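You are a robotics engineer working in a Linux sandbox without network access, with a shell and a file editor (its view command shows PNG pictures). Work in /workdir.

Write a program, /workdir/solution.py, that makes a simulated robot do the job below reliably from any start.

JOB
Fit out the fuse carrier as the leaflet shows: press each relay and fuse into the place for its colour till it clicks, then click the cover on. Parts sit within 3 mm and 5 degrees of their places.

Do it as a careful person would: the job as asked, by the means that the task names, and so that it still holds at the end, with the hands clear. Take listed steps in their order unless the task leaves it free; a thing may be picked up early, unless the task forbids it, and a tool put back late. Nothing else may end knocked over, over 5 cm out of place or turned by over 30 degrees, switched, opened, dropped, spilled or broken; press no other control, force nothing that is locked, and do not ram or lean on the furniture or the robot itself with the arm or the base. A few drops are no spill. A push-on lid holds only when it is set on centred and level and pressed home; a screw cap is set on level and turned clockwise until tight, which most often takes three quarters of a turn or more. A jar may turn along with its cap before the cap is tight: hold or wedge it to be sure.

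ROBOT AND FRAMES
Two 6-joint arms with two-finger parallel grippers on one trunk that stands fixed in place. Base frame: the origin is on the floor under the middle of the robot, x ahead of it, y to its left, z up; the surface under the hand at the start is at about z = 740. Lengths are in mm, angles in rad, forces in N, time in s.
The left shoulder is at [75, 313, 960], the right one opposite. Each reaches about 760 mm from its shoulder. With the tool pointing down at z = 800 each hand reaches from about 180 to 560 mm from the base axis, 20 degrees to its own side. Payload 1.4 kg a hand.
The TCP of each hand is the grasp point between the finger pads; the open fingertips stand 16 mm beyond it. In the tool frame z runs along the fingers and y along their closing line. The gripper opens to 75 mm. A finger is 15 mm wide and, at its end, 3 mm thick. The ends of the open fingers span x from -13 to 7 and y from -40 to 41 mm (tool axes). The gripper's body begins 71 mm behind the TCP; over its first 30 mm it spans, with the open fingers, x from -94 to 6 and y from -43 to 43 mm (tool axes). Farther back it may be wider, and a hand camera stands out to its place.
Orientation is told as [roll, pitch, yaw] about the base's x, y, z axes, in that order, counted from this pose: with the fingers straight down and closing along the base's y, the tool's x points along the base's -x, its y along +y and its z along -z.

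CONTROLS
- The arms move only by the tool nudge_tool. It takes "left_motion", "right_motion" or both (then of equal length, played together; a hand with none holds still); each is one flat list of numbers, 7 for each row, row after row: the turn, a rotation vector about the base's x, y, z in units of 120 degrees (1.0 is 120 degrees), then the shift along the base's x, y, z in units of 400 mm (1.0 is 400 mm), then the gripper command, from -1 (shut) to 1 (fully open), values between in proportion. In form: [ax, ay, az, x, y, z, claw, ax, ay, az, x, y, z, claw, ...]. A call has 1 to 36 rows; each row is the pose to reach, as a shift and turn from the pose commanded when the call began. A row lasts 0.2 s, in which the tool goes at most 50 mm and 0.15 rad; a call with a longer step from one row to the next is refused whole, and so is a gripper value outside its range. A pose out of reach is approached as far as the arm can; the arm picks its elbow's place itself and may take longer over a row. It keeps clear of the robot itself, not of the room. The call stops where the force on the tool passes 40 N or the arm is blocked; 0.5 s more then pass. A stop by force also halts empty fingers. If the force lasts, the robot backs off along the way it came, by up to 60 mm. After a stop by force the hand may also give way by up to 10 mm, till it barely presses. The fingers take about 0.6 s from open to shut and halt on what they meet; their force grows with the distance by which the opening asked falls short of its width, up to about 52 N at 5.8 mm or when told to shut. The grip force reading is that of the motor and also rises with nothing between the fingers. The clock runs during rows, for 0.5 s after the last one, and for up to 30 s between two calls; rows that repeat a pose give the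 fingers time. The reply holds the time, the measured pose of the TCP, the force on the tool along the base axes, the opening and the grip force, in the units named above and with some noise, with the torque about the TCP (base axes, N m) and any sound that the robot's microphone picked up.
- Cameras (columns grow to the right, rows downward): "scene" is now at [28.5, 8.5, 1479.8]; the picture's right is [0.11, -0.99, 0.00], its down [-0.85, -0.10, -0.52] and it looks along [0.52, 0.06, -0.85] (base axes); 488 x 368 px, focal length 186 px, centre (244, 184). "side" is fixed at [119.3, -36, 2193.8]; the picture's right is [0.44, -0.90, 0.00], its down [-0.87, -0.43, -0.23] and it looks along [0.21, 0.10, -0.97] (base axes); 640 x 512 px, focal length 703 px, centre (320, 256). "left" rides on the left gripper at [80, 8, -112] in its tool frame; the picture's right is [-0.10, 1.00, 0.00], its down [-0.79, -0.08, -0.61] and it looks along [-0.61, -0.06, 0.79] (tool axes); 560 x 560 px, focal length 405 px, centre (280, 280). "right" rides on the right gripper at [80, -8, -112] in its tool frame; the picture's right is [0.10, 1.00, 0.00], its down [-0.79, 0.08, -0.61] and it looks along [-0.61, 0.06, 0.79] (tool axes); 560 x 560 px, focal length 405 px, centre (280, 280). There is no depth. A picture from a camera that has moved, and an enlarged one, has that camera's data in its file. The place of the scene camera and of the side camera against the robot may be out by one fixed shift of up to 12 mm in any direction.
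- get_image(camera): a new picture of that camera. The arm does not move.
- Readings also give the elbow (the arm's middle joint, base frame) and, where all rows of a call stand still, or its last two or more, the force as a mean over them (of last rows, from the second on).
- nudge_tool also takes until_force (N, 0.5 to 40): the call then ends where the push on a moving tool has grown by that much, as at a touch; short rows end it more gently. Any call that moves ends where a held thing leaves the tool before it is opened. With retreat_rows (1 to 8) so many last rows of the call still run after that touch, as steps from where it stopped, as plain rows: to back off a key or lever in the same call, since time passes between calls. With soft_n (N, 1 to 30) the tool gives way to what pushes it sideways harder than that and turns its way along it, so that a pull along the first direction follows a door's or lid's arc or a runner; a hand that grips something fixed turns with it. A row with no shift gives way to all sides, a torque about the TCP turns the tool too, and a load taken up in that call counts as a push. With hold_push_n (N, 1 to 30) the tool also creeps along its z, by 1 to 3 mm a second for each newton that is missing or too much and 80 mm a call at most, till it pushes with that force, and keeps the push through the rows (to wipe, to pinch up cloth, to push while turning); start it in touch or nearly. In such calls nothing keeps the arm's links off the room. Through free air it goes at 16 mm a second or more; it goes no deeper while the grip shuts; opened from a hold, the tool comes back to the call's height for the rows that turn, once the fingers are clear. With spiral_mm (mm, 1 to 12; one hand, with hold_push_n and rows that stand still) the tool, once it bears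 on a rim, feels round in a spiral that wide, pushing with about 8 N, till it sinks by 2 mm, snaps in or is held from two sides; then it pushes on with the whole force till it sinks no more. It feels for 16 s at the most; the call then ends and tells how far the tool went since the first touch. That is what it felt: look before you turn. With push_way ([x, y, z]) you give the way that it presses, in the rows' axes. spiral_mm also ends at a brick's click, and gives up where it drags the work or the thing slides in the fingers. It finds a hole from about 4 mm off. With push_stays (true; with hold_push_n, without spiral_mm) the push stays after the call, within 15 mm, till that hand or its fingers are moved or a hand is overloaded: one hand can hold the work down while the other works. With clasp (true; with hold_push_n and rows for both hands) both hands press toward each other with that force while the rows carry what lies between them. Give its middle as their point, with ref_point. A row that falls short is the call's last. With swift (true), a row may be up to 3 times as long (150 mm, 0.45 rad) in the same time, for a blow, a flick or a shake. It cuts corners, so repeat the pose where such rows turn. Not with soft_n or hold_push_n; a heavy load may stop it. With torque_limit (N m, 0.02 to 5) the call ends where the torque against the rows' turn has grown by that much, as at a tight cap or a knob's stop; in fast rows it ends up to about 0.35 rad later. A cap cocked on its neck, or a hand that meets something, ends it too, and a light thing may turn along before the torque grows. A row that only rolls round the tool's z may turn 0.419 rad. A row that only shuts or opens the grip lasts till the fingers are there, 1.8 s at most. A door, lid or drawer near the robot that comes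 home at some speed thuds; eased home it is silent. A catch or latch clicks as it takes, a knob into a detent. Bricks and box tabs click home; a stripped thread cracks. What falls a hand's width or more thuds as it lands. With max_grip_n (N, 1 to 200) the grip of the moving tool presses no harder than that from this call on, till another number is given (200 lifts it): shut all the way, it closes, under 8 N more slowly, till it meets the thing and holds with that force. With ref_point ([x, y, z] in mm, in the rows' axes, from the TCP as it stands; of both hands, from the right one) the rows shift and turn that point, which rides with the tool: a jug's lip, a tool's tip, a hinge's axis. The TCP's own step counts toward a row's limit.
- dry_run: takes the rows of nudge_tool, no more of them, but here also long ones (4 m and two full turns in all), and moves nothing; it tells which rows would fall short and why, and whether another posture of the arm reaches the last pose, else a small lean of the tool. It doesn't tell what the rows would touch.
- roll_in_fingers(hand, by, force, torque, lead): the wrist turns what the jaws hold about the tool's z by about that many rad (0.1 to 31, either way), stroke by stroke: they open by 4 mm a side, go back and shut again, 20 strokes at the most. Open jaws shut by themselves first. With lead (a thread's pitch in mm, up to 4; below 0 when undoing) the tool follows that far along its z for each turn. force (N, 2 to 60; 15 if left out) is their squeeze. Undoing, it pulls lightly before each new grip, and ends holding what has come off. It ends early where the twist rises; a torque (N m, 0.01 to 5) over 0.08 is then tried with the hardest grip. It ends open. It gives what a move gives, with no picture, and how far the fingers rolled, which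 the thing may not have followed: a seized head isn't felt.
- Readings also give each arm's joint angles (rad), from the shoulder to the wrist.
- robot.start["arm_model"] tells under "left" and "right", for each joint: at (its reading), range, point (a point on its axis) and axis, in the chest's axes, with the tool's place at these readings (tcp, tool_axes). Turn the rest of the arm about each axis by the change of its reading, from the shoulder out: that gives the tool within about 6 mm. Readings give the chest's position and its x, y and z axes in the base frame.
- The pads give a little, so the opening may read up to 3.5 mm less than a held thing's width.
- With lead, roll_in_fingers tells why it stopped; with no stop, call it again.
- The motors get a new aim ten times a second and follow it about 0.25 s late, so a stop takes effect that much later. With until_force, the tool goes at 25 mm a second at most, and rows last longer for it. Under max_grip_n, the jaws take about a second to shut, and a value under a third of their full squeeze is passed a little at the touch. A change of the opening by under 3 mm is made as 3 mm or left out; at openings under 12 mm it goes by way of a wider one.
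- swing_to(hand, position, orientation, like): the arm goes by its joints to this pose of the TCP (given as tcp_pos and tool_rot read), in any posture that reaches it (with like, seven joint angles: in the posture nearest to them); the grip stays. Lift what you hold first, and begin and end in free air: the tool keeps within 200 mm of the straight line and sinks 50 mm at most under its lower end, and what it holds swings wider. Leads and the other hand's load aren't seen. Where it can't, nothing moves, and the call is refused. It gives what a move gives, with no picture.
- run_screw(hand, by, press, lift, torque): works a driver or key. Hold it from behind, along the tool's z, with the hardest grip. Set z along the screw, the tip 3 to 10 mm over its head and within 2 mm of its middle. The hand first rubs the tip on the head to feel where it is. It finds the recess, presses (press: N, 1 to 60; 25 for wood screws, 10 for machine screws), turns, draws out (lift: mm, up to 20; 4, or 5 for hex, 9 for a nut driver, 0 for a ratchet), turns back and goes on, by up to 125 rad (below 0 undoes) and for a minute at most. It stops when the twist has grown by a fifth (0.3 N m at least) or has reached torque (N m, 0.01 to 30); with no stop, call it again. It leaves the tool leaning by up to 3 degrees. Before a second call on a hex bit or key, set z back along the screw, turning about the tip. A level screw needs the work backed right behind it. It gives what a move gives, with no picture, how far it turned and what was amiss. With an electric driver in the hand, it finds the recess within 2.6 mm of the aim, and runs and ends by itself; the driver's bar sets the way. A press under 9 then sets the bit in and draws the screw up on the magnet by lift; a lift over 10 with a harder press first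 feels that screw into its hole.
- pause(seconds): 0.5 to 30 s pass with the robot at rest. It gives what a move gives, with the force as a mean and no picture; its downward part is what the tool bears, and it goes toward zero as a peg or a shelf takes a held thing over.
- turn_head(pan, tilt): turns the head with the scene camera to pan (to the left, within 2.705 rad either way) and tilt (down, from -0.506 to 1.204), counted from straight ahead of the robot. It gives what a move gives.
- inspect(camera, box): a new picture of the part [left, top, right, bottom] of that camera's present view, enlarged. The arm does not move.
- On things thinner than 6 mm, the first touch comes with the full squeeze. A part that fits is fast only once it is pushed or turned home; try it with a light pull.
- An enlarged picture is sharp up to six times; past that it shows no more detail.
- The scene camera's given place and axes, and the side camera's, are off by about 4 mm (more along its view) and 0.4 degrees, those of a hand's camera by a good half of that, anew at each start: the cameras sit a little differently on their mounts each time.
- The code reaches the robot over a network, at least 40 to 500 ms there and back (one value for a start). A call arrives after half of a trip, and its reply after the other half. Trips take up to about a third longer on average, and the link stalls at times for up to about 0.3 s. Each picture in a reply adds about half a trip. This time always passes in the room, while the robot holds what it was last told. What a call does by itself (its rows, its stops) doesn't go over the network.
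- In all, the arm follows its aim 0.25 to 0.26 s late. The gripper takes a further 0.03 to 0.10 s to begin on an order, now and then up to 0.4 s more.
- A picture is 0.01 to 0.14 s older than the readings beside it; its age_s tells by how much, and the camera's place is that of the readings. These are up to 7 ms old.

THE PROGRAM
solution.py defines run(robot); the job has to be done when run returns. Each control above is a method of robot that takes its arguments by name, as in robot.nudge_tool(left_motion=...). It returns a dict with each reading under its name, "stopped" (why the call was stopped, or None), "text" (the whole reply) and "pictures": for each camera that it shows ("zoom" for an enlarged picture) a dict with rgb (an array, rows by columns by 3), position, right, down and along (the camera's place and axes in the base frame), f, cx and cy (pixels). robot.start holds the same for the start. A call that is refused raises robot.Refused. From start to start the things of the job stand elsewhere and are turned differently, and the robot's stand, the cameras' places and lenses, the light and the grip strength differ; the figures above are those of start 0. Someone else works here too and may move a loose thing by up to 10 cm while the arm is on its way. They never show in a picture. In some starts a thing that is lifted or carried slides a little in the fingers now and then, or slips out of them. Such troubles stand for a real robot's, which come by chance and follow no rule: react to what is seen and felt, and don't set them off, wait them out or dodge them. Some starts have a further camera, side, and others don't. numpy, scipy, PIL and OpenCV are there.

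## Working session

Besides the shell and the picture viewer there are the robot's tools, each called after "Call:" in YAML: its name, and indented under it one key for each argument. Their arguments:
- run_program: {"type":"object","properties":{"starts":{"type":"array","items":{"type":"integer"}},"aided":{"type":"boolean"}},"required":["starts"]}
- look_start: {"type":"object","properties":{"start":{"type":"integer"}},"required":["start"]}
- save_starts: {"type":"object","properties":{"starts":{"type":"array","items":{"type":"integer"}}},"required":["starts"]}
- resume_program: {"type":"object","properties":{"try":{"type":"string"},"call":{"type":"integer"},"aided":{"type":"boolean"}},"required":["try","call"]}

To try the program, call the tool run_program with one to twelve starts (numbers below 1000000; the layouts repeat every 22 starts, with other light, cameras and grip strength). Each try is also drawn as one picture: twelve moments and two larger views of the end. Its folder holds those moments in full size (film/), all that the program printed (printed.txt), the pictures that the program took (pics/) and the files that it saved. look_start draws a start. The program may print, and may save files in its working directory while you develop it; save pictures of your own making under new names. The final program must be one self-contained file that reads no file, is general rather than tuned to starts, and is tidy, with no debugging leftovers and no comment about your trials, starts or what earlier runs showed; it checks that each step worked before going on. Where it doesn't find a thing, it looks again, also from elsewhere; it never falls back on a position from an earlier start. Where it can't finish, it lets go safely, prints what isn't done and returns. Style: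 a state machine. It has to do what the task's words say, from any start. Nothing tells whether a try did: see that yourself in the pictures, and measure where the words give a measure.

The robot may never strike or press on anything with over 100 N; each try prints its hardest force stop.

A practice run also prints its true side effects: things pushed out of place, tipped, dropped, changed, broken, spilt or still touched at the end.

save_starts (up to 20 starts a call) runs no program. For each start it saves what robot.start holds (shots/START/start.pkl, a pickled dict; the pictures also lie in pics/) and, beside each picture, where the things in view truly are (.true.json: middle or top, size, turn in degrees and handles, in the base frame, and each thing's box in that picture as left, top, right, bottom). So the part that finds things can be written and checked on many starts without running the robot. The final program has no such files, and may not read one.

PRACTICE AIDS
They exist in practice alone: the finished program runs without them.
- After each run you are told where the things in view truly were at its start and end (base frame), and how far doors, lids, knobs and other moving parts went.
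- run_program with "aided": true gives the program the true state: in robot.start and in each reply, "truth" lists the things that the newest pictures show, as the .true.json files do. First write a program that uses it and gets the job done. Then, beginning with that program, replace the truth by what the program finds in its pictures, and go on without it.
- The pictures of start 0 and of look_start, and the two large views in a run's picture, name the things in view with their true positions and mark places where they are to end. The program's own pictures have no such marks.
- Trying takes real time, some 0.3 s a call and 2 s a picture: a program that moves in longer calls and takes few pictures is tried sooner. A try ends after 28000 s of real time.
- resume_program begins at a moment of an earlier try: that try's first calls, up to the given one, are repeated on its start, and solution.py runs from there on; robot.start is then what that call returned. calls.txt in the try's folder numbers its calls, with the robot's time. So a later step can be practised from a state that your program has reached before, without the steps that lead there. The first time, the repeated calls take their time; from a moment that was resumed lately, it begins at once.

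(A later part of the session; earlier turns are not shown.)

```bash
cd /workdir && cat src/l_job.py
```

```text
# ------------------------------------------------------------------ the job

class State(Enum):
    FIND_CARRIER = auto()
    CALIBRATE = auto()
    READ_LEAFLET = auto()
    CHOOSE = auto()
    SEARCH = auto()
    APPROACH = auto()
    DRAG = auto()
    GRASP = auto()
    DECIDE = auto()
    HAND_OVER = auto()
    PUT_DOWN = auto()
    SET_IN = auto()
    PRESS = auto()
    CHECK = auto()
    PRESS_AGAIN = auto()
    REVIEW = auto()
    RECOVER = auto()
    FINISH = auto()
    END = auto()


PARKED = np.array([1.2, -0.3, 1.9, 1.3, 0.0, 0.0])   # the left arm's joints; the right arm mirrors them
HEAD_POSES = [(0.0, 1.0), (0.45, 0.95), (-0.45, 0.95), (0.0, 0.75)]
# Where a part is set down, in turn: along the camera's line of sight, in which its place is least sure, and across it.
PROBES = vectors((0, 0, 1.6, -1.6, 3, -3, 0, 0), (0, 0, 0, 0, 0, 0, 1.5, -1.5))
PUSHES = (22.0, 32.0, 42.0)   # N
LEAST_BITE = 0.3   # the share of the pads that must bear on a part to press it home
# Effort on one socket, in states: after which others get their turn, the most, and what a setback counts for.
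PATIENCE, MOST_EFFORT, SETBACK_EFFORT = 60, 200, 7


class Job:
    """The state machine. Each state is the method of the same name, which returns the next state."""

    def __init__(self, robot):
        self.rig = Rig(robot)
        self.scene = self.planner = None
        self.state = State.FIND_CARRIER
        self.head_turns = 0
        self.calibrated = False
        self.socket = None   # the place that is being filled
        self.thing = None    # the thing for it
        self.reach = None    # the hand's next planned pose on it
        self.seen = None     # the thing's pose as that hand's camera saw it
        self.effort = Counter()
        self.last_setback = self.failed_state = None

    def run(self):
        while self.state is not State.END:
            trace("STATE", self.state.name, self.socket and self.socket.name)
            self.effort[self.socket] += 1
            try:
                self.state = getattr(self, self.state.name.lower())()
                if self.effort[self.socket] > MOST_EFFORT and self.state not in (State.PRESS, State.END):
                    self.state = State.FINISH
            except (Setback, ValueError, cv2.error) as setback:   # the latter two come of a picture with nothing to fit
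                trace("SETBACK", setback)
                self.last_setback, self.failed_state = str(setback), self.state
                self.effort[self.socket] += SETBACK_EFFORT
                self.state = State.RECOVER if self.effort[self.socket] < 1.25 * MOST_EFFORT else State.END
        self.report()

    def report(self):
        sockets = self.scene.sockets if self.scene else []
        if sockets and all(socket.home for socket in sockets):
            print("Done: all relays and fuses and the cover are home.")
        else:
            undone = ", ".join(socket.name for socket in sockets if not socket.home) or "all relays and fuses, cover"
            print(f"Not done: {undone}. Last trouble: {self.last_setback or 'no headway'}.")

    # Moving and looking

    @property
    def holder(self):
        return next((arm for arm in self.rig.arms if arm.part), None)

    def travel(self, arm, joints):
        if stopped := self.rig.follow(arm, self.planner.path(arm, joints) if self.planner else [joints]):
            raise Setback(stopped)
        self.rig.anchor(arm)

    def glide(self, arm, tool, **options):
        if stopped := self.rig.glide(arm, tool, **options):
            raise Setback(stopped)

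    def step_aside(self, arm, move):
        """Shift the tool if there is room for it there; tells whether that worked."""
        tool = shift(move) @ arm.tool
        joints = np.array([arm.joints, arm.joints_for(tool)])
        before, after = self.planner.room(arm, joints, arm.width, self.scene.obstacles())
        return joint_room(joints[1]) > -0.03 and after > min(before, 0) and not self.rig.glide(arm, tool)

    def park(self, *arms):
        for arm in arms:
            joints = PARKED * (np.sign(arm.base[1]), 1, 1, 1, 1, 1)
            if np.abs(arm.joints - joints).max() > 0.06:
                self.travel(arm, joints)

    def let_go(self, arm, gap=5.0):
        self.rig.set_opening(arm, min(arm.spread + 2 * gap, FULL_OPENING))
        arm.part = arm.hold = None

    def blockers(self, camera):
        """The robot's own bulk, as far as it may hide things from a camera."""
        margin = 4.0 if self.calibrated else 30.0
        solids = [TRUNK[0].grown(max(margin, 16))]
        for arm in self.rig.arms:
            if arm.name == camera:
                solids += [solid.grown(1.0) for solid in arm.solids()[:5]]
            else:
                solids += [solid.grown(margin) for solid in arm.solids()]
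        return solids

    def look_at(self, camera, shape, frame, border):
        return self.rig.look(camera, (place(frame, shape.corners)[:, None] + border * COMPASS).reshape(-1, 3))

    def turn_head(self):
        self.rig.turn_head(*HEAD_POSES[self.head_turns % len(HEAD_POSES)])
        self.head_turns += 1

    def survey(self):
        self.park(*self.rig.arms)
        self.scene.overview = self.rig.panorama(np.vstack([WORK_AREA, (950, 0, TABLE_HEIGHT + 270)]), zoom=4)
        self.scene.update(self.scene.overview, self.blockers("scene"))

    def align_head(self):
        """Correct the head camera's pose so that it sees the carrier where it is known to be."""
        carrier = self.scene.carrier
        view = self.rig.look("scene", place(carrier, corners((-170, 170), (-100, 100), 0)))
        seen = fit_carrier(view, match_carrier(view, carrier, 30), spread_of(20, 0.01), self.scene.seated())
        if seen is None:
            raise Setback("the head camera doesn't make out the carrier")
        self.rig.head_error = self.rig.head_error @ inverse(view.frame) @ carrier @ inverse(seen) @ view.frame

    def sight_carrier(self, arm):
        """The carrier's pose as this hand's camera sees it now, or None."""
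        view = self.rig.look(arm.name)
        blockers = self.blockers(arm.name) + self.scene.solids()[len(CARRIER_SOLIDS):]
        blockers += [piece.at(arm.tool @ arm.hold) for piece in arm.part.shape.opaque] if arm.part else []
        spread = spread_of(4, 0.01)
        seen = fit_carrier(view, self.scene.carrier, spread, blockers)
        if seen is None:
            seen = fit_carrier(view, match_carrier(view, self.scene.carrier, 12), spread, blockers)
        return seen

    def sight_seat(self, arm):
        """Measure the held part and its seat against each other; gives the seat's pose, or None."""
        self.check_hold(arm)
        if self.socket.shape is COVER:
            self.sight_cover(arm)
            return self.scene.carrier @ self.reach.frame
        carrier = self.sight_carrier(arm)
        return None if carrier is None else carrier @ self.reach.frame

    def sight_cover(self, arm):
        """Measure the held cover with the head's camera: along its handle, and how far it has slid down and tipped."""
        frame = arm.tool @ arm.hold
        middle = place(frame, COVER.middle)
        view = self.look_at("scene", COVER, frame, 20)
        patch = Patch(view, middle, COVER.radius + 20, "dark", self.blockers("scene"), 330)
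        grip = shift(middle) @ turn(2, heading(arm.tool[:3, 1]))   # its x lies along the closing line
        steps = round(2 + 6 * abs(grip[:3, 1] @ frame[:3, 0]))
        *move, tilt = grid((-3, 0, 3), 3 * np.arange(-steps, steps + 1), (0, -4, -8), np.arange(-6, 7, 3) * DEG)
        rivals = grip @ shift(vectors(*move)) @ turn(0, tilt) @ inverse(grip) @ frame
        fit = patch.choose(COVER, frame, rivals, spread_of((3, 3, 0.3), (0.02, 0.01, 0.02), grip), 3.0, 8)
        trace("  head sees cover", fit.support, fit.shown, offset_between(frame, fit.frame) / [1, 1, 1, DEG, DEG, DEG], to_twist(inverse(self.scene.carrier) @ fit.frame))
        if fit.support > 0.45:
            arm.hold = inverse(arm.tool) @ fit.frame

    def sight_socket(self, socket, arm=None):
        """The fit of the part in a socket, in a hand's camera or the head's; None if the carrier isn't made out."""
        scene, shape, seat = self.scene, socket.shape, self.scene.carrier @ socket.seat
        camera, carrier = (arm.name, self.sight_carrier(arm)) if arm else ("scene", scene.carrier)
        if carrier is None:
            return None
        if not arm:
            self.park(*self.rig.arms)
        view = self.look_at(camera, shape, carrier @ socket.seat, 14)
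        view.frame = scene.carrier @ inverse(carrier) @ view.frame
        others = [] if shape is COVER else scene.solids(socket)[len(CARRIER_SOLIDS):]
        patch = Patch(view, place(seat, shape.middle), shape.radius + 14, socket.colour,
                      self.blockers(camera) + others, 250)
        spread = spread_of((0.5, 0.5, 3), 0.04) if arm else spread_of((0.05, 0.05, 3), 0.03)
        fit = best_of(patch.refine(shape, raised(seat, height), spread, 2.0) for height in (0, 3, 6, 9))
        if socket.colour == "black":
            fit = scene.vetted(view, shape, socket.colour, fit, self.blockers(camera), socket)
        trace("  sits", socket.name, socket.clicked, fit.support, fit.fill, fit.shown, offset_between(seat, fit.frame) / [1, 1, 1, DEG, DEG, DEG])
        return fit

    def check_grip(self, arm):
        if not -5.0 < arm.width - arm.spread < 2.5:
            arm.part = arm.hold = None
            raise Setback(f"the fingers are {arm.width:.0f} mm apart, so they don't hold the part")

    def check_hold(self, arm):
        """See that the hand still holds its part, and measure how a relay or fuse sits in the fingers."""
        self.check_grip(arm)
        shape = arm.part.shape
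        if shape is COVER:   # the hand's camera sees too little of it
            return
        view = self.look_at(arm.name, shape, arm.tool @ arm.hold, 8)
        tool, blockers = arm.tool, self.blockers(arm.name)
        blockers += [s for s in self.scene.seated() if s.hides(place(tool @ arm.hold, shape.corners), view.eye).any()]
        patch = Patch(view, place(tool @ arm.hold, shape.middle), shape.radius + 8, arm.part.colour, blockers, 220)

        def best_fit(angles, depth, tilt):
            x, z, angle = grid((-3, 0, 3), (-3, 0, 3, 6), np.radians(angles))
            rivals = tool @ shift(vectors(x, 0, z + 8)) @ turn(1, angle) @ shift(-8 * EZ) @ arm.hold
            spread = spread_of((3, 0.5, depth), (0.008, tilt, 0.008), tool @ TOWARD_FINGERTIPS)
            return patch.choose(shape, tool @ arm.hold, rivals, spread, 2.0, 2 + len(angles))

        fit = best_fit([0], 0.5, 0.001)
        if fit.support < 0.7:   # a turn between the pads is hard to see, so it takes clear evidence
            turned = best_fit([-20, -10, 0, 10, 20], 3, 0.05)
            fit = turned if turned.support > 0.45 and turned.score > fit.score + 0.15 * abs(fit.score) + 3 else fit
        trace("  hold", arm.name, arm.width, fit.support, fit.fill, fit.shown, offset_between(arm.hold, inverse(tool) @ fit.frame) / [1, 1, 1, DEG, DEG, DEG])
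        if fit.support < 0.3:
            raise Setback("the held part isn't made out")
        arm.hold = inverse(tool) @ fit.frame

    def close_on(self, arm, thing, frame):
        """Shut the fingers on a thing at this pose, which centres and squares it between them."""
        hold = inverse(arm.tool) @ frame
        self.rig.set_opening(arm, 0.0)
        face = hold[:3, np.abs(hold[1, :3]).argmax()]
        middle = place(hold, thing.shape.middle)
        square = from_twist(np.r_[0, 0, 0, np.cross(face * np.sign(face[1]), EY)])
        arm.part, arm.hold = thing, shift(middle * (1, 0, 1)) @ square @ shift(-middle) @ hold
        self.check_grip(arm)

    def settle(self, arm, tool, tolerance, axis, tries=4):
        """Glide to a pose till the tool is within a tolerance of it, across an axis; gives a lead to go on with."""
        lead = np.zeros(3)
        for attempt in range(tries):
            self.glide(arm, shift(lead) @ tool)
            miss = place(arm.tool, FINGERTIP) - place(tool, FINGERTIP)
            trace("  settle", miss)
            if length(np.cross(miss, axis)) < tolerance and abs(miss @ axis) < 2.5 * tolerance:
                break
            lead -= 0.5 * np.clip(miss, -3, 3) * (attempt > 0)
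        return 0.6 * lead

    def push_home(self, arm, tool, point):
        """Push straight down, harder each time, till the part clicks."""
        clicks = self.rig.clicks
        for force in PUSHES:
            stopped = self.rig.push(arm, tool, point, force)
            trace("  push", force, self.rig.clicks - clicks, offset_between(tool, arm.tool) / [1, 1, 1, DEG, DEG, DEG], arm.force)
            if self.rig.clicks > clicks or stopped or (arm.tool - tool)[2, 3] > 7:
                break
        self.socket.clicked |= self.rig.clicks > clicks

    # The states

    def find_carrier(self):
        rig = self.rig
        self.park(*rig.arms)
        self.turn_head()
        rig.balance_on_table([rig.picture("scene")], TABLE_HEIGHT, [])
        for guess in carrier_guesses(rig.look("scene", corners((250, 800), (-480, 480), TABLE_HEIGHT)), TABLE_HEIGHT):
            view = rig.look("scene", place(guess, corners((-175, 175), (-105, 105), 0)))
            for half_turn in HALF_TURNS:
                seen = fit_carrier(view, match_carrier(view, guess @ half_turn, 40), spread_of(20, 0.02), rough=True)
                if seen is not None:
                    top = (*seen[:2, 3], TABLE_HEIGHT + CARRIER_HEIGHT)
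                    self.scene = Scene(shift(top) @ turn(2, heading(seen[:3, 0])))
                    self.planner = Planner(rig, self.scene)
                    self.align_head()
                    self.survey()
                    return State.CALIBRATE
        raise Setback("the carrier isn't in sight")

    def calibrate(self):
        rig, scene = self.rig, self.scene
        calibration = Calibration(rig.arms, scene.carrier)
        for arm in rig.arms:
            rig.set_opening(arm, FULL_OPENING)
            views, postures, sightings = [], [], calibration.sightings[arm.name]

            def liking(joints, sights):
                if len(sightings) < 2:
                    return -3 * sights[:, 2] - abs(joints[:, 5] - (0.7, -0.7, 0.0)[len(views) % 3])
                weights = np.array([1, 1, 1, 1, 1.5, 0.7])
                return cdist(joints * weights, postures * weights).min(1) - 1.5 * sights[:, 2]

            while len(sightings) < 12:
                distances = (300, 380) if len(sightings) < 2 else (190, 300)
                joints = self.planner.vantage(arm, calibration.carrier[:3, 3], distances, liking)
                if joints is None or len(views) > 24:
                    raise Setback("too few views of the carrier")
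                self.travel(arm, joints)
                view = rig.look(arm.name)
                views.append(view)
< truncated lines 297-401 >
...if fit is None:
                scene.forget(thing)
                scene.discover(self.rig.look(arm.name), self.blockers(arm.name))
                raise Setback("the thing isn't where it was")
            self.seen = min(fit.frame @ HALF_TURNS, key=lambda frame: length(offset_between(thing.frame, frame)[3:]))
            change = offset_between(tool, self.seen @ reach.grip)
            trace("  seen", fit.support, fit.fill, fit.shown, change / [1, 1, 1, DEG, DEG, DEG], place(self.seen, thing.shape.corners)[:, 2].min() - scene.table)
            thing.frame = scene.settled(thing.shape, self.seen, view)
            near = length(change[:3]) < leeway and length(change[3:]) < (5 + leeway / 2) * DEG
            if near and joint_room(arm.joints_for(self.seen @ reach.grip)) > -0.06:
                return State.GRASP if reach.opening else State.DRAG
        raise Setback("the thing's pose stays unclear")

    def drag(self):
        arm, thing = self.reach.arm, self.thing
        start = self.seen @ self.reach.grip
        move = (self.reach.frame - thing.frame)[:3, 3] * (1, 1, 0)
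        self.planner.drags.append((thing.middle, unit(move)))
        self.settle(arm, backed(start, 12), 1.5, start[:3, 2])
        self.glide(arm, raised(start, -1))
        for _ in range(int(length(move) / 45 + 0.8)):   # in short strokes, so that a snag can't wind the soft arm up
            rest = move - (arm.tool - start)[:3, 3] * (1, 1, 0)
            aim = move - unit(rest) * max(length(rest) - 55, 0)
            self.glide(arm, raised(shift(aim) @ start, -1), pace=5.0, force=self.reach.force)
        thing.frame = shift((arm.tool - start)[:3, 3] * (1, 1, 0)) @ thing.frame
        self.glide(arm, raised(backed(arm.tool, 15), 20))
        thing.setbacks = 0
        return State.CHOOSE

    def grasp(self):
        arm, thing = self.reach.arm, self.thing
        tool = self.seen @ self.reach.grip
        lead = self.settle(arm, short_of(tool, thing.shape, 12 if thing.shape is FUSE else 20), 1.2, tool[:3, 2])
        for beyond in (0, 1, 1):
            self.glide(arm, backed(shift(lead) @ tool, -beyond))
            if (short := (tool - arm.tool)[:3, 3] @ tool[:3, 2]) < 1.2:
                break
        trace("  at grasp", offset_between(tool, arm.tool) / [1, 1, 1, DEG, DEG, DEG], arm.force, short)
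        if short > (3.5 if thing.shape is FUSE else 6):
            raise Setback("the fingers don't get down round the thing")
        self.close_on(arm, thing, self.seen)
        self.scene.things.remove(thing)
        tool = arm.tool
        for pull in (0.0, 15.0):
            self.glide(arm, raised(backed(tool, 5), 30), force=-pull)
            trace("  lifted", pull, (arm.tool - tool)[:3, 3], arm.force)
            if (arm.tool - tool)[2, 3] > 12:
                return State.DECIDE
        self.glide(arm, tool)
        self.let_go(arm)
        self.scene.things.append(thing)
        raise Setback("the thing doesn't come up")

    def decide(self):
        """With a thing in the hand: seat it, pass it to the other hand, or lay it down for a better grip."""
        arm, planner, socket = self.holder, self.planner, self.socket
        self.check_hold(arm)
        if not self.scene.due(socket):
            return State.PUT_DOWN
        held, grips = Grips.of(arm), GRIPS[socket.shape]
        (cost,), (seat,) = planner.seatings(arm, held, socket)
        trace("  held", held.axis, held.angle / DEG, held.bite, place(held.tools[0], FINGERTIP), cost)
        if np.isfinite(cost) and held.bite[0] > LEAST_BITE:
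            self.reach = Reach(arm, held.tools[0], 0.0, seat)
            return State.SET_IN
        if held.from_side[0] and socket.shape is not COVER:
            own, wanted = (planner.seatings(a, grips, socket)[0] for a in (arm, self.rig.other(arm)))
            if np.isinf(np.minimum(own, wanted)[grips.axis != held.axis[0]]).all():
                wanted = np.where(abs(grips.angle + 0.15) < 0.3, 1 - grips.bite, np.inf)   # to stand it on the table
            self.reach = planner.handover(arm, wanted)
            if self.reach:
                return State.HAND_OVER
        return State.PUT_DOWN

    def hand_over(self):
        giver, reach = self.holder, self.reach
        taker, part = reach.arm, giver.part
        self.park(taker)
        self.travel(giver, giver.joints_for(reach.frame @ inverse(giver.hold)))
        taker.opening = reach.opening
        self.travel(taker, taker.joints_for(backed(reach.frame @ reach.grip)))
        planned = giver.hold
        self.check_hold(giver)
        slide = offset_between(planned, giver.hold)
        if length(slide[:3]) > 4 or length(slide[3:]) > 8 * DEG:
            raise Setback("the part has slid in the fingers")
        frame = giver.tool @ giver.hold
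        for distance in (19, 0):
            view = self.look_at(taker.name, part.shape, frame, 12)
            patch = Patch(view, place(frame, part.shape.middle), part.shape.radius + 12, part.colour,
                          self.blockers(taker.name))
            spread = spread_of(3, (0.003, 0.003, 0.015), view.frame)
            fit = best_of([patch.refine(part.shape, frame, spread, 4),
                           patch.search(part.shape, [frame], spread, level=False)])
            trace("  taker sees", fit.support, fit.fill, fit.shown, offset_between(frame, fit.frame) / [1, 1, 1, DEG, DEG, DEG])
            if fit.support < 0.35 or length((fit.frame - frame)[:3, 3]) > 12:
                raise Setback("the taking hand doesn't make out the part")
            tool, seen_hold = fit.frame @ reach.grip, inverse(giver.tool) @ fit.frame
            self.settle(taker, backed(tool, distance), 1.2, tool[:3, 2], 3)
            frame = giver.tool @ seen_hold   # the giving arm yields if the hands touch
        if Grips(part.shape, (inverse(frame) @ taker.tool)[None]).bite[0] < LEAST_BITE:
            self.glide(taker, backed(taker.tool))
            return State.PUT_DOWN
        self.close_on(taker, part, frame)
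        self.let_go(giver)
        for arm, way in ((giver, -giver.tool[:3, 2]), (giver, -frame[:3, 2]),
                         (taker, frame[:3, 2]), (taker, giver.tool[:3, 2])):
            if self.step_aside(arm, 45 * way):
                break
        self.park(giver)
        return State.DECIDE

    def put_down(self):
        arm = self.holder
        thing = self.thing = arm.part
        self.socket.dead_ends.append((arm, Grips.of(arm)))
        frame = self.planner.put_down(arm, self.planner.steps_to_go(self.socket))
        if frame is None:   # then straight down, onto whatever is there
            level = max(map(self.scene.level_under, place(arm.tool, load_skin(arm))))
            frame = thing.shape.resting(arm.tool @ arm.hold, level)
        self.park(self.rig.other(arm))
        self.travel(arm, arm.joints_for(raised(frame @ inverse(arm.hold), STANDOFF)))
        self.glide(arm, raised(frame @ inverse(arm.hold), 10))
        self.glide(arm, raised(frame @ inverse(arm.hold), -3), pace=3.0)
        trace("  laid", offset_between(frame, arm.tool @ arm.hold) / [1, 1, 1, DEG, DEG, DEG], frame[:3, 3])
        thing.frame, thing.setbacks = frame, 0
        self.let_go(arm, 6.0)
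        self.scene.things.append(thing)
        self.glide(arm, backed(arm.tool))
        if self.socket.landings:   # something may stand in its place
            return State.CHECK
        return State.APPROACH if self.scene.due(self.socket) else State.CHOOSE

    def set_in(self):
        """Bring the part over its place by sight and lower it till its blades or rim are in."""
        arm, socket = self.holder, self.socket
        entry, hover = socket.depth(socket.seat), 9 if socket.shape is COVER else 4
        self.park(self.rig.other(arm))
        tool = self.scene.carrier @ self.reach.frame @ inverse(arm.hold)
        self.travel(arm, arm.joints_for(raised(tool, entry + 28 + 2 * hover)))
        bias = np.zeros(3)
        for _ in range(6):
            for height in (6, 40, 80):
                self.glide(arm, raised(tool, entry + hover + height))
                if (seat := self.sight_seat(arm)) is not None:
                    break
            else:
                raise Setback("the hand's camera doesn't make out the carrier")
            sight = turn(2, heading(seat[:3, 3] - (arm.tool @ arm.mount)[:3, 3]))
            self.seen = shift(place(sight, PROBES[socket.landings % len(PROBES)])) @ seat
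            socket.landings += 1
            tool = self.seen @ inverse(arm.hold)
            lead = (self.settle(arm, raised(tool, entry + hover), 1.0, EZ, 3) - bias) * (1, 1, 0)
            clicks = self.rig.clicks
            self.glide(arm, raised(shift(lead) @ tool, entry - 2.5), pace=1.5)
            miss = (arm.tool @ arm.hold - self.seen)[:3, 3]
            trace("  landed", entry - miss[2], miss, arm.force)
            bias = np.clip(bias + 0.3 * miss, -1.2, 1.2)
            for force, least in ((6.0, -3.0), (10.0, 0.2 * entry)):
                if length(miss[:2]) > 2.5 or entry - miss[2] < least:
                    break
                if stopped := self.rig.push(arm, raised(tool, 0.4 * entry), self.seen[:3, 3], force):
                    raise Setback(stopped)
                miss = (arm.tool @ arm.hold - self.seen)[:3, 3]
                trace("  borne", entry - miss[2], miss, arm.force)
                socket.clicked = self.rig.clicks > clicks
                if socket.clicked or miss[2] < 0.58 * entry:
                    return State.PRESS
        self.last_setback = "the part doesn't go in"
        arm.troubles.append(arm.joints)
        self.glide(arm, raised(tool, entry + STANDOFF))
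        return State.PUT_DOWN

    def press(self):
        """Press the part home and let go; one that neither clicks nor stands in its place is lifted off again."""
        arm, socket = self.holder, self.socket
        self.push_home(arm, self.seen @ inverse(arm.hold), self.seen[:3, 3])
        if not socket.clicked and (seat := self.sight_seat(arm)) is not None:
            depth = socket.depth(socket.seat @ inverse(seat) @ arm.tool @ arm.hold)
            trace("  no click", depth)
            if depth < 2:
                raise Setback("the part has caught beside its place")
        self.let_go(arm, 4.0)
        socket.filled, socket.doubted, socket.presses = True, False, 0
        self.glide(arm, backed(arm.tool))
        return State.CHECK

    def check(self):
        """See how the part sits in its place: with the hand's camera and, if that leaves a doubt, with the head's."""
        socket, scene, fits = self.socket, self.scene, []
        near = [arm for arm in self.rig.arms if length((arm.tool - scene.carrier @ socket.seat)[:3, 3]) < 150]
        for arm in near * (socket.shape is not COVER) + [None]:
            fit = self.sight_socket(socket, arm)
            if fit and (fit.fill > 0.4 if socket.clicked else fit.fill + fit.support > 1.15):
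                fits.append(fit)
                latched = (socket.clicked or socket.presses > 1) and not socket.doubted
                if latched and socket.holds(inverse(scene.carrier) @ fit.frame):
                    socket.filled = socket.home = True
                    for each in self.rig.arms:
                        each.troubles.clear()
                    return State.REVIEW if sum(not s.home for s in scene.sockets) == 1 else State.CHOOSE
        socket.filled = bool(fits) and (socket.filled or socket.clicked) and socket.presses < 3
        if not fits:
            self.last_setback, socket.clicked = "the part isn't in its place", False
            return State.CHOOSE
        self.seen = max(fits, key=lambda fit: fit.support).frame
        if socket.filled:
            return State.PRESS_AGAIN
        self.thing = Thing(socket.shape, socket.colour, self.seen)
        scene.things.append(self.thing)
        return State.APPROACH

    def review(self):
        """Before the cover goes on, see that all the parts are still home."""
        for socket in self.scene.sockets[:-1]:
            fit = self.sight_socket(socket)
            if fit.fill < 0.3 or (socket.presses < 2 and not socket.holds(inverse(self.scene.carrier) @ fit.frame)):
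                self.socket, self.seen, socket.home = socket, fit.frame, False
                return State.PRESS_AGAIN if fit.fill > 0.4 else State.CHECK
        return State.CHOOSE

    def press_again(self):
        """Press a part that stands in its place, but not home, with the shut fingertips."""
        socket = self.socket
        socket.presses, socket.doubted = socket.presses + 1, False
        thing = Thing(socket.shape, socket.colour, self.seen)
        obstacles = self.scene.obstacles(socket)
        self.reach = reach = self.planner.touch(thing, [self.seen], obstacles, thing.top_spots()[:1], PUSHES[0])
        if reach is None:
            raise Setback("the part's top is out of reach")
        arm, tool = reach.arm, self.seen @ reach.grip
        self.park(self.rig.other(arm))
        arm.opening = 0.0
        self.travel(arm, arm.joints_for(raised(tool, STANDOFF)))
        self.settle(arm, raised(tool, 9), 1.0, EZ)
        self.glide(arm, raised(tool, -2), pace=2.0)
        self.push_home(arm, tool, thing.middle)
        self.glide(arm, raised(tool, 20))
        self.rig.set_opening(arm, 50.0)
        return State.CHECK

    def recover(self):
        """After a setback: get the hands clear, and go on from what is then found."""
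        if self.thing:
            self.thing.setbacks += 1
        if not self.calibrated:
            return State.FIND_CARRIER
        for arm in self.rig.arms:
            if arm.part and (self.rig.other(arm).part or arm.width < arm.spread - 5):
                self.let_go(arm)
            arm.troubles.append(arm.joints)
            obstacles = self.scene.obstacles() + ([] if arm.part else self.rig.other(arm).solids())
            if self.planner.room(arm, arm.joints, arm.width, obstacles, load_skin(arm)) < (10 if arm.part else 25):
                back, inward = -arm.tool[:3, 2], unit((arm.base - arm.tool[:3, 3]) * (1, 1, 0))
                if not arm.part:
                    self.rig.set_opening(arm, min(max(arm.opening, arm.width + 8), FULL_OPENING))
                for way in (EZ if arm.part else back, unit(back + EZ), unit(back + inward)):
                    if self.step_aside(arm, STANDOFF * way):
                        break
        if self.holder:
            return State.DECIDE if self.thing.setbacks % 3 else State.PUT_DOWN
        if self.failed_state in (State.SEARCH, State.SET_IN, State.PRESS, State.PRESS_AGAIN):
            return State.CHECK   # the part may stand in its place
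        return State.CHOOSE if self.scene.sockets else State.READ_LEAFLET

    def finish(self):
        """Lay down what is still held, and take the hands away."""
        if self.holder:
            self.put_down()
        self.park(*self.rig.arms)
        return State.END


def run(robot):
    Job(robot).run()
```

```bash
cd /workdir && sed -n 296,402p src/l_job.py
```

```text
                views.append(view)
                postures.append(joints)
                rough = len(sightings) < 3
                guess = match_carrier(view, calibration.carrier, 60 if rough else 20)
                seen = fit_carrier(view, guess, spread_of(30, 0.2), rough=rough)
                if seen is not None:
                    calibration.add(arm, view, seen)
            tips = find_fingertips([view.rgb for view in views], views[0], arm.drawn_mount, arm.width)
            if tips is not None:
                trace("tips", place(arm.drawn_mount, tips), place(arm.mount, tips))
                calibration.fingertips[arm.name] = tips
            rig.balance_on_table(views[3:], scene.table, scene.solids())
            self.park(arm)
        calibration.solve()
        trace("calibrated", calibration.carrier[:3, 3], [(a.errors[0] / DEG, a.errors[3, :3]) for a in rig.arms])
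        self.calibration = calibration  # DEV
        scene.carrier_moved(calibration.carrier)
        self.align_head()
        self.calibrated = True
        return State.READ_LEAFLET

    def read_leaflet(self):
        scene = self.scene
        for leaflet in scene.all_of(LEAFLET):
            view = self.rig.look("scene", place(leaflet.frame @ PLAN_ON_LEAFLET, 1.5 * PLAN.corners))
            if colours := read_plan(view, leaflet.frame):
                scene.sockets = [Socket(f"K{k + 1}", RELAY, colours[k], shift(spot), 0)
                                 for k, spot in enumerate(RELAY_PLACES)]
                scene.sockets += [Socket(f"F{k + 1}", FUSE, colours[len(RELAY_PLACES) + k], shift(spot), 1 + k // 4)
                                  for k, spot in enumerate(FUSE_PLACES)]
                scene.sockets.append(Socket("cover", COVER, "dark", shift(COVER_SEAT * EZ), 3))
                scene.things = [t for t in scene.things if t.shape not in RESTS or scene.wants(t.shape, t.colour)]
                return State.CHOOSE
        self.turn_head()
        self.align_head()
        self.survey()
        raise Setback("the leaflet can't be read")

    def choose(self):
        """Take the next place in the leaflet's order, and the thing for it that is easiest to get.

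        A part that lies on the carrier or close behind it is fetched first, as seated ones would hem it in.
        """
        scene = self.scene
        if self.rig.popped:
            self.rig.popped = False
            for socket in scene.sockets[-1:] if scene.sockets[-1].filled else scene.sockets:
                socket.home, socket.doubted, socket.presses = False, socket.filled, 0
        undone = sorted((s for s in scene.sockets if not s.home), key=lambda s: (s.step, self.effort[s] // PATIENCE))
        if not undone:
            return State.FINISH
        self.survey()
        for socket in sorted(undone, key=lambda s: s.shape is RELAY):
            for thing in scene.all_of(socket.shape, socket.colour):
                if scene.by_carrier(thing) and not socket.filled and self.effort[socket] < PATIENCE:
                    self.socket, self.thing = socket, thing
                    return State.APPROACH
        self.socket = socket = undone[0]
        if socket.filled:
            return State.CHECK
        things = scene.all_of(socket.shape, socket.colour)
        if not things:
            return State.SEARCH
        steps = self.planner.steps_to_go(socket)
        self.thing = min(things, key=lambda t: min(self.planner.pick(t, steps)[1], 9) + t.setbacks - 4 * t.support)
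        return State.APPROACH

    def search(self):
        """Look with the hands' cameras where the head can't see."""
        scene, socket = self.scene, self.socket
        spots = list(place(scene.carrier, [(-90, 85, -35), (90, 85, -35), (0, 0, 0), (-170, 0, -35), (170, 0, -35)]))
        spots += [thing.middle + 40 * EX for thing in scene.things if thing.shape in RACKS + [COVER]]
        spots += list(corners((220, 420, 620), (-550, -200, 200, 550), scene.table))
        for spot in np.roll(spots, -socket.looks, 0):
            socket.looks += 1
            arm = min(self.rig.arms, key=lambda a: length(spot - a.base))
            self.park(self.rig.other(arm))
            joints = self.planner.vantage(arm, spot, (240, 380), lambda _, sights: -4 * sights[:, 2])
            if joints is not None:
                self.travel(arm, joints)
                scene.rediscover(self.rig.look(arm.name), socket.colour, self.blockers(arm.name))
                if things := scene.all_of(socket.shape, socket.colour):
                    self.thing = things[0]
                    return State.APPROACH
        raise Setback(f"no {socket.colour} {socket.shape.name} is to be seen")

    def approach(self):
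        """Bring a hand up to the thing and look at it from there, till plan and sight agree."""
        thing, scene, planner = self.thing, self.scene, self.planner
        steps = planner.steps_to_go(self.socket)
        for leeway in (7, 11, 15, 19):
            reach = planner.pick(thing, steps)[0]
            if reach is None or thing.setbacks >= 3:
                reach = planner.drag(thing, steps) or reach
            if reach is None:
                scene.forget(thing)
                raise Setback("the thing is out of reach")
            self.reach = reach
            arm, tool = reach.arm, thing.frame @ reach.grip
            trace("  reach", arm.name, thing.colour, thing.middle, reach.opening, Grips(thing.shape, reach.grip[None]).angle / DEG)
            self.park(self.rig.other(arm))
            arm.opening = reach.opening
            self.travel(arm, planner.lookout(arm, tool, thing))
            view = self.look_at(arm.name, thing.shape, thing.frame, 22)
            fit = scene.examine(view, thing, self.blockers(arm.name))
            if fit is None:
                scene.forget(thing)
```

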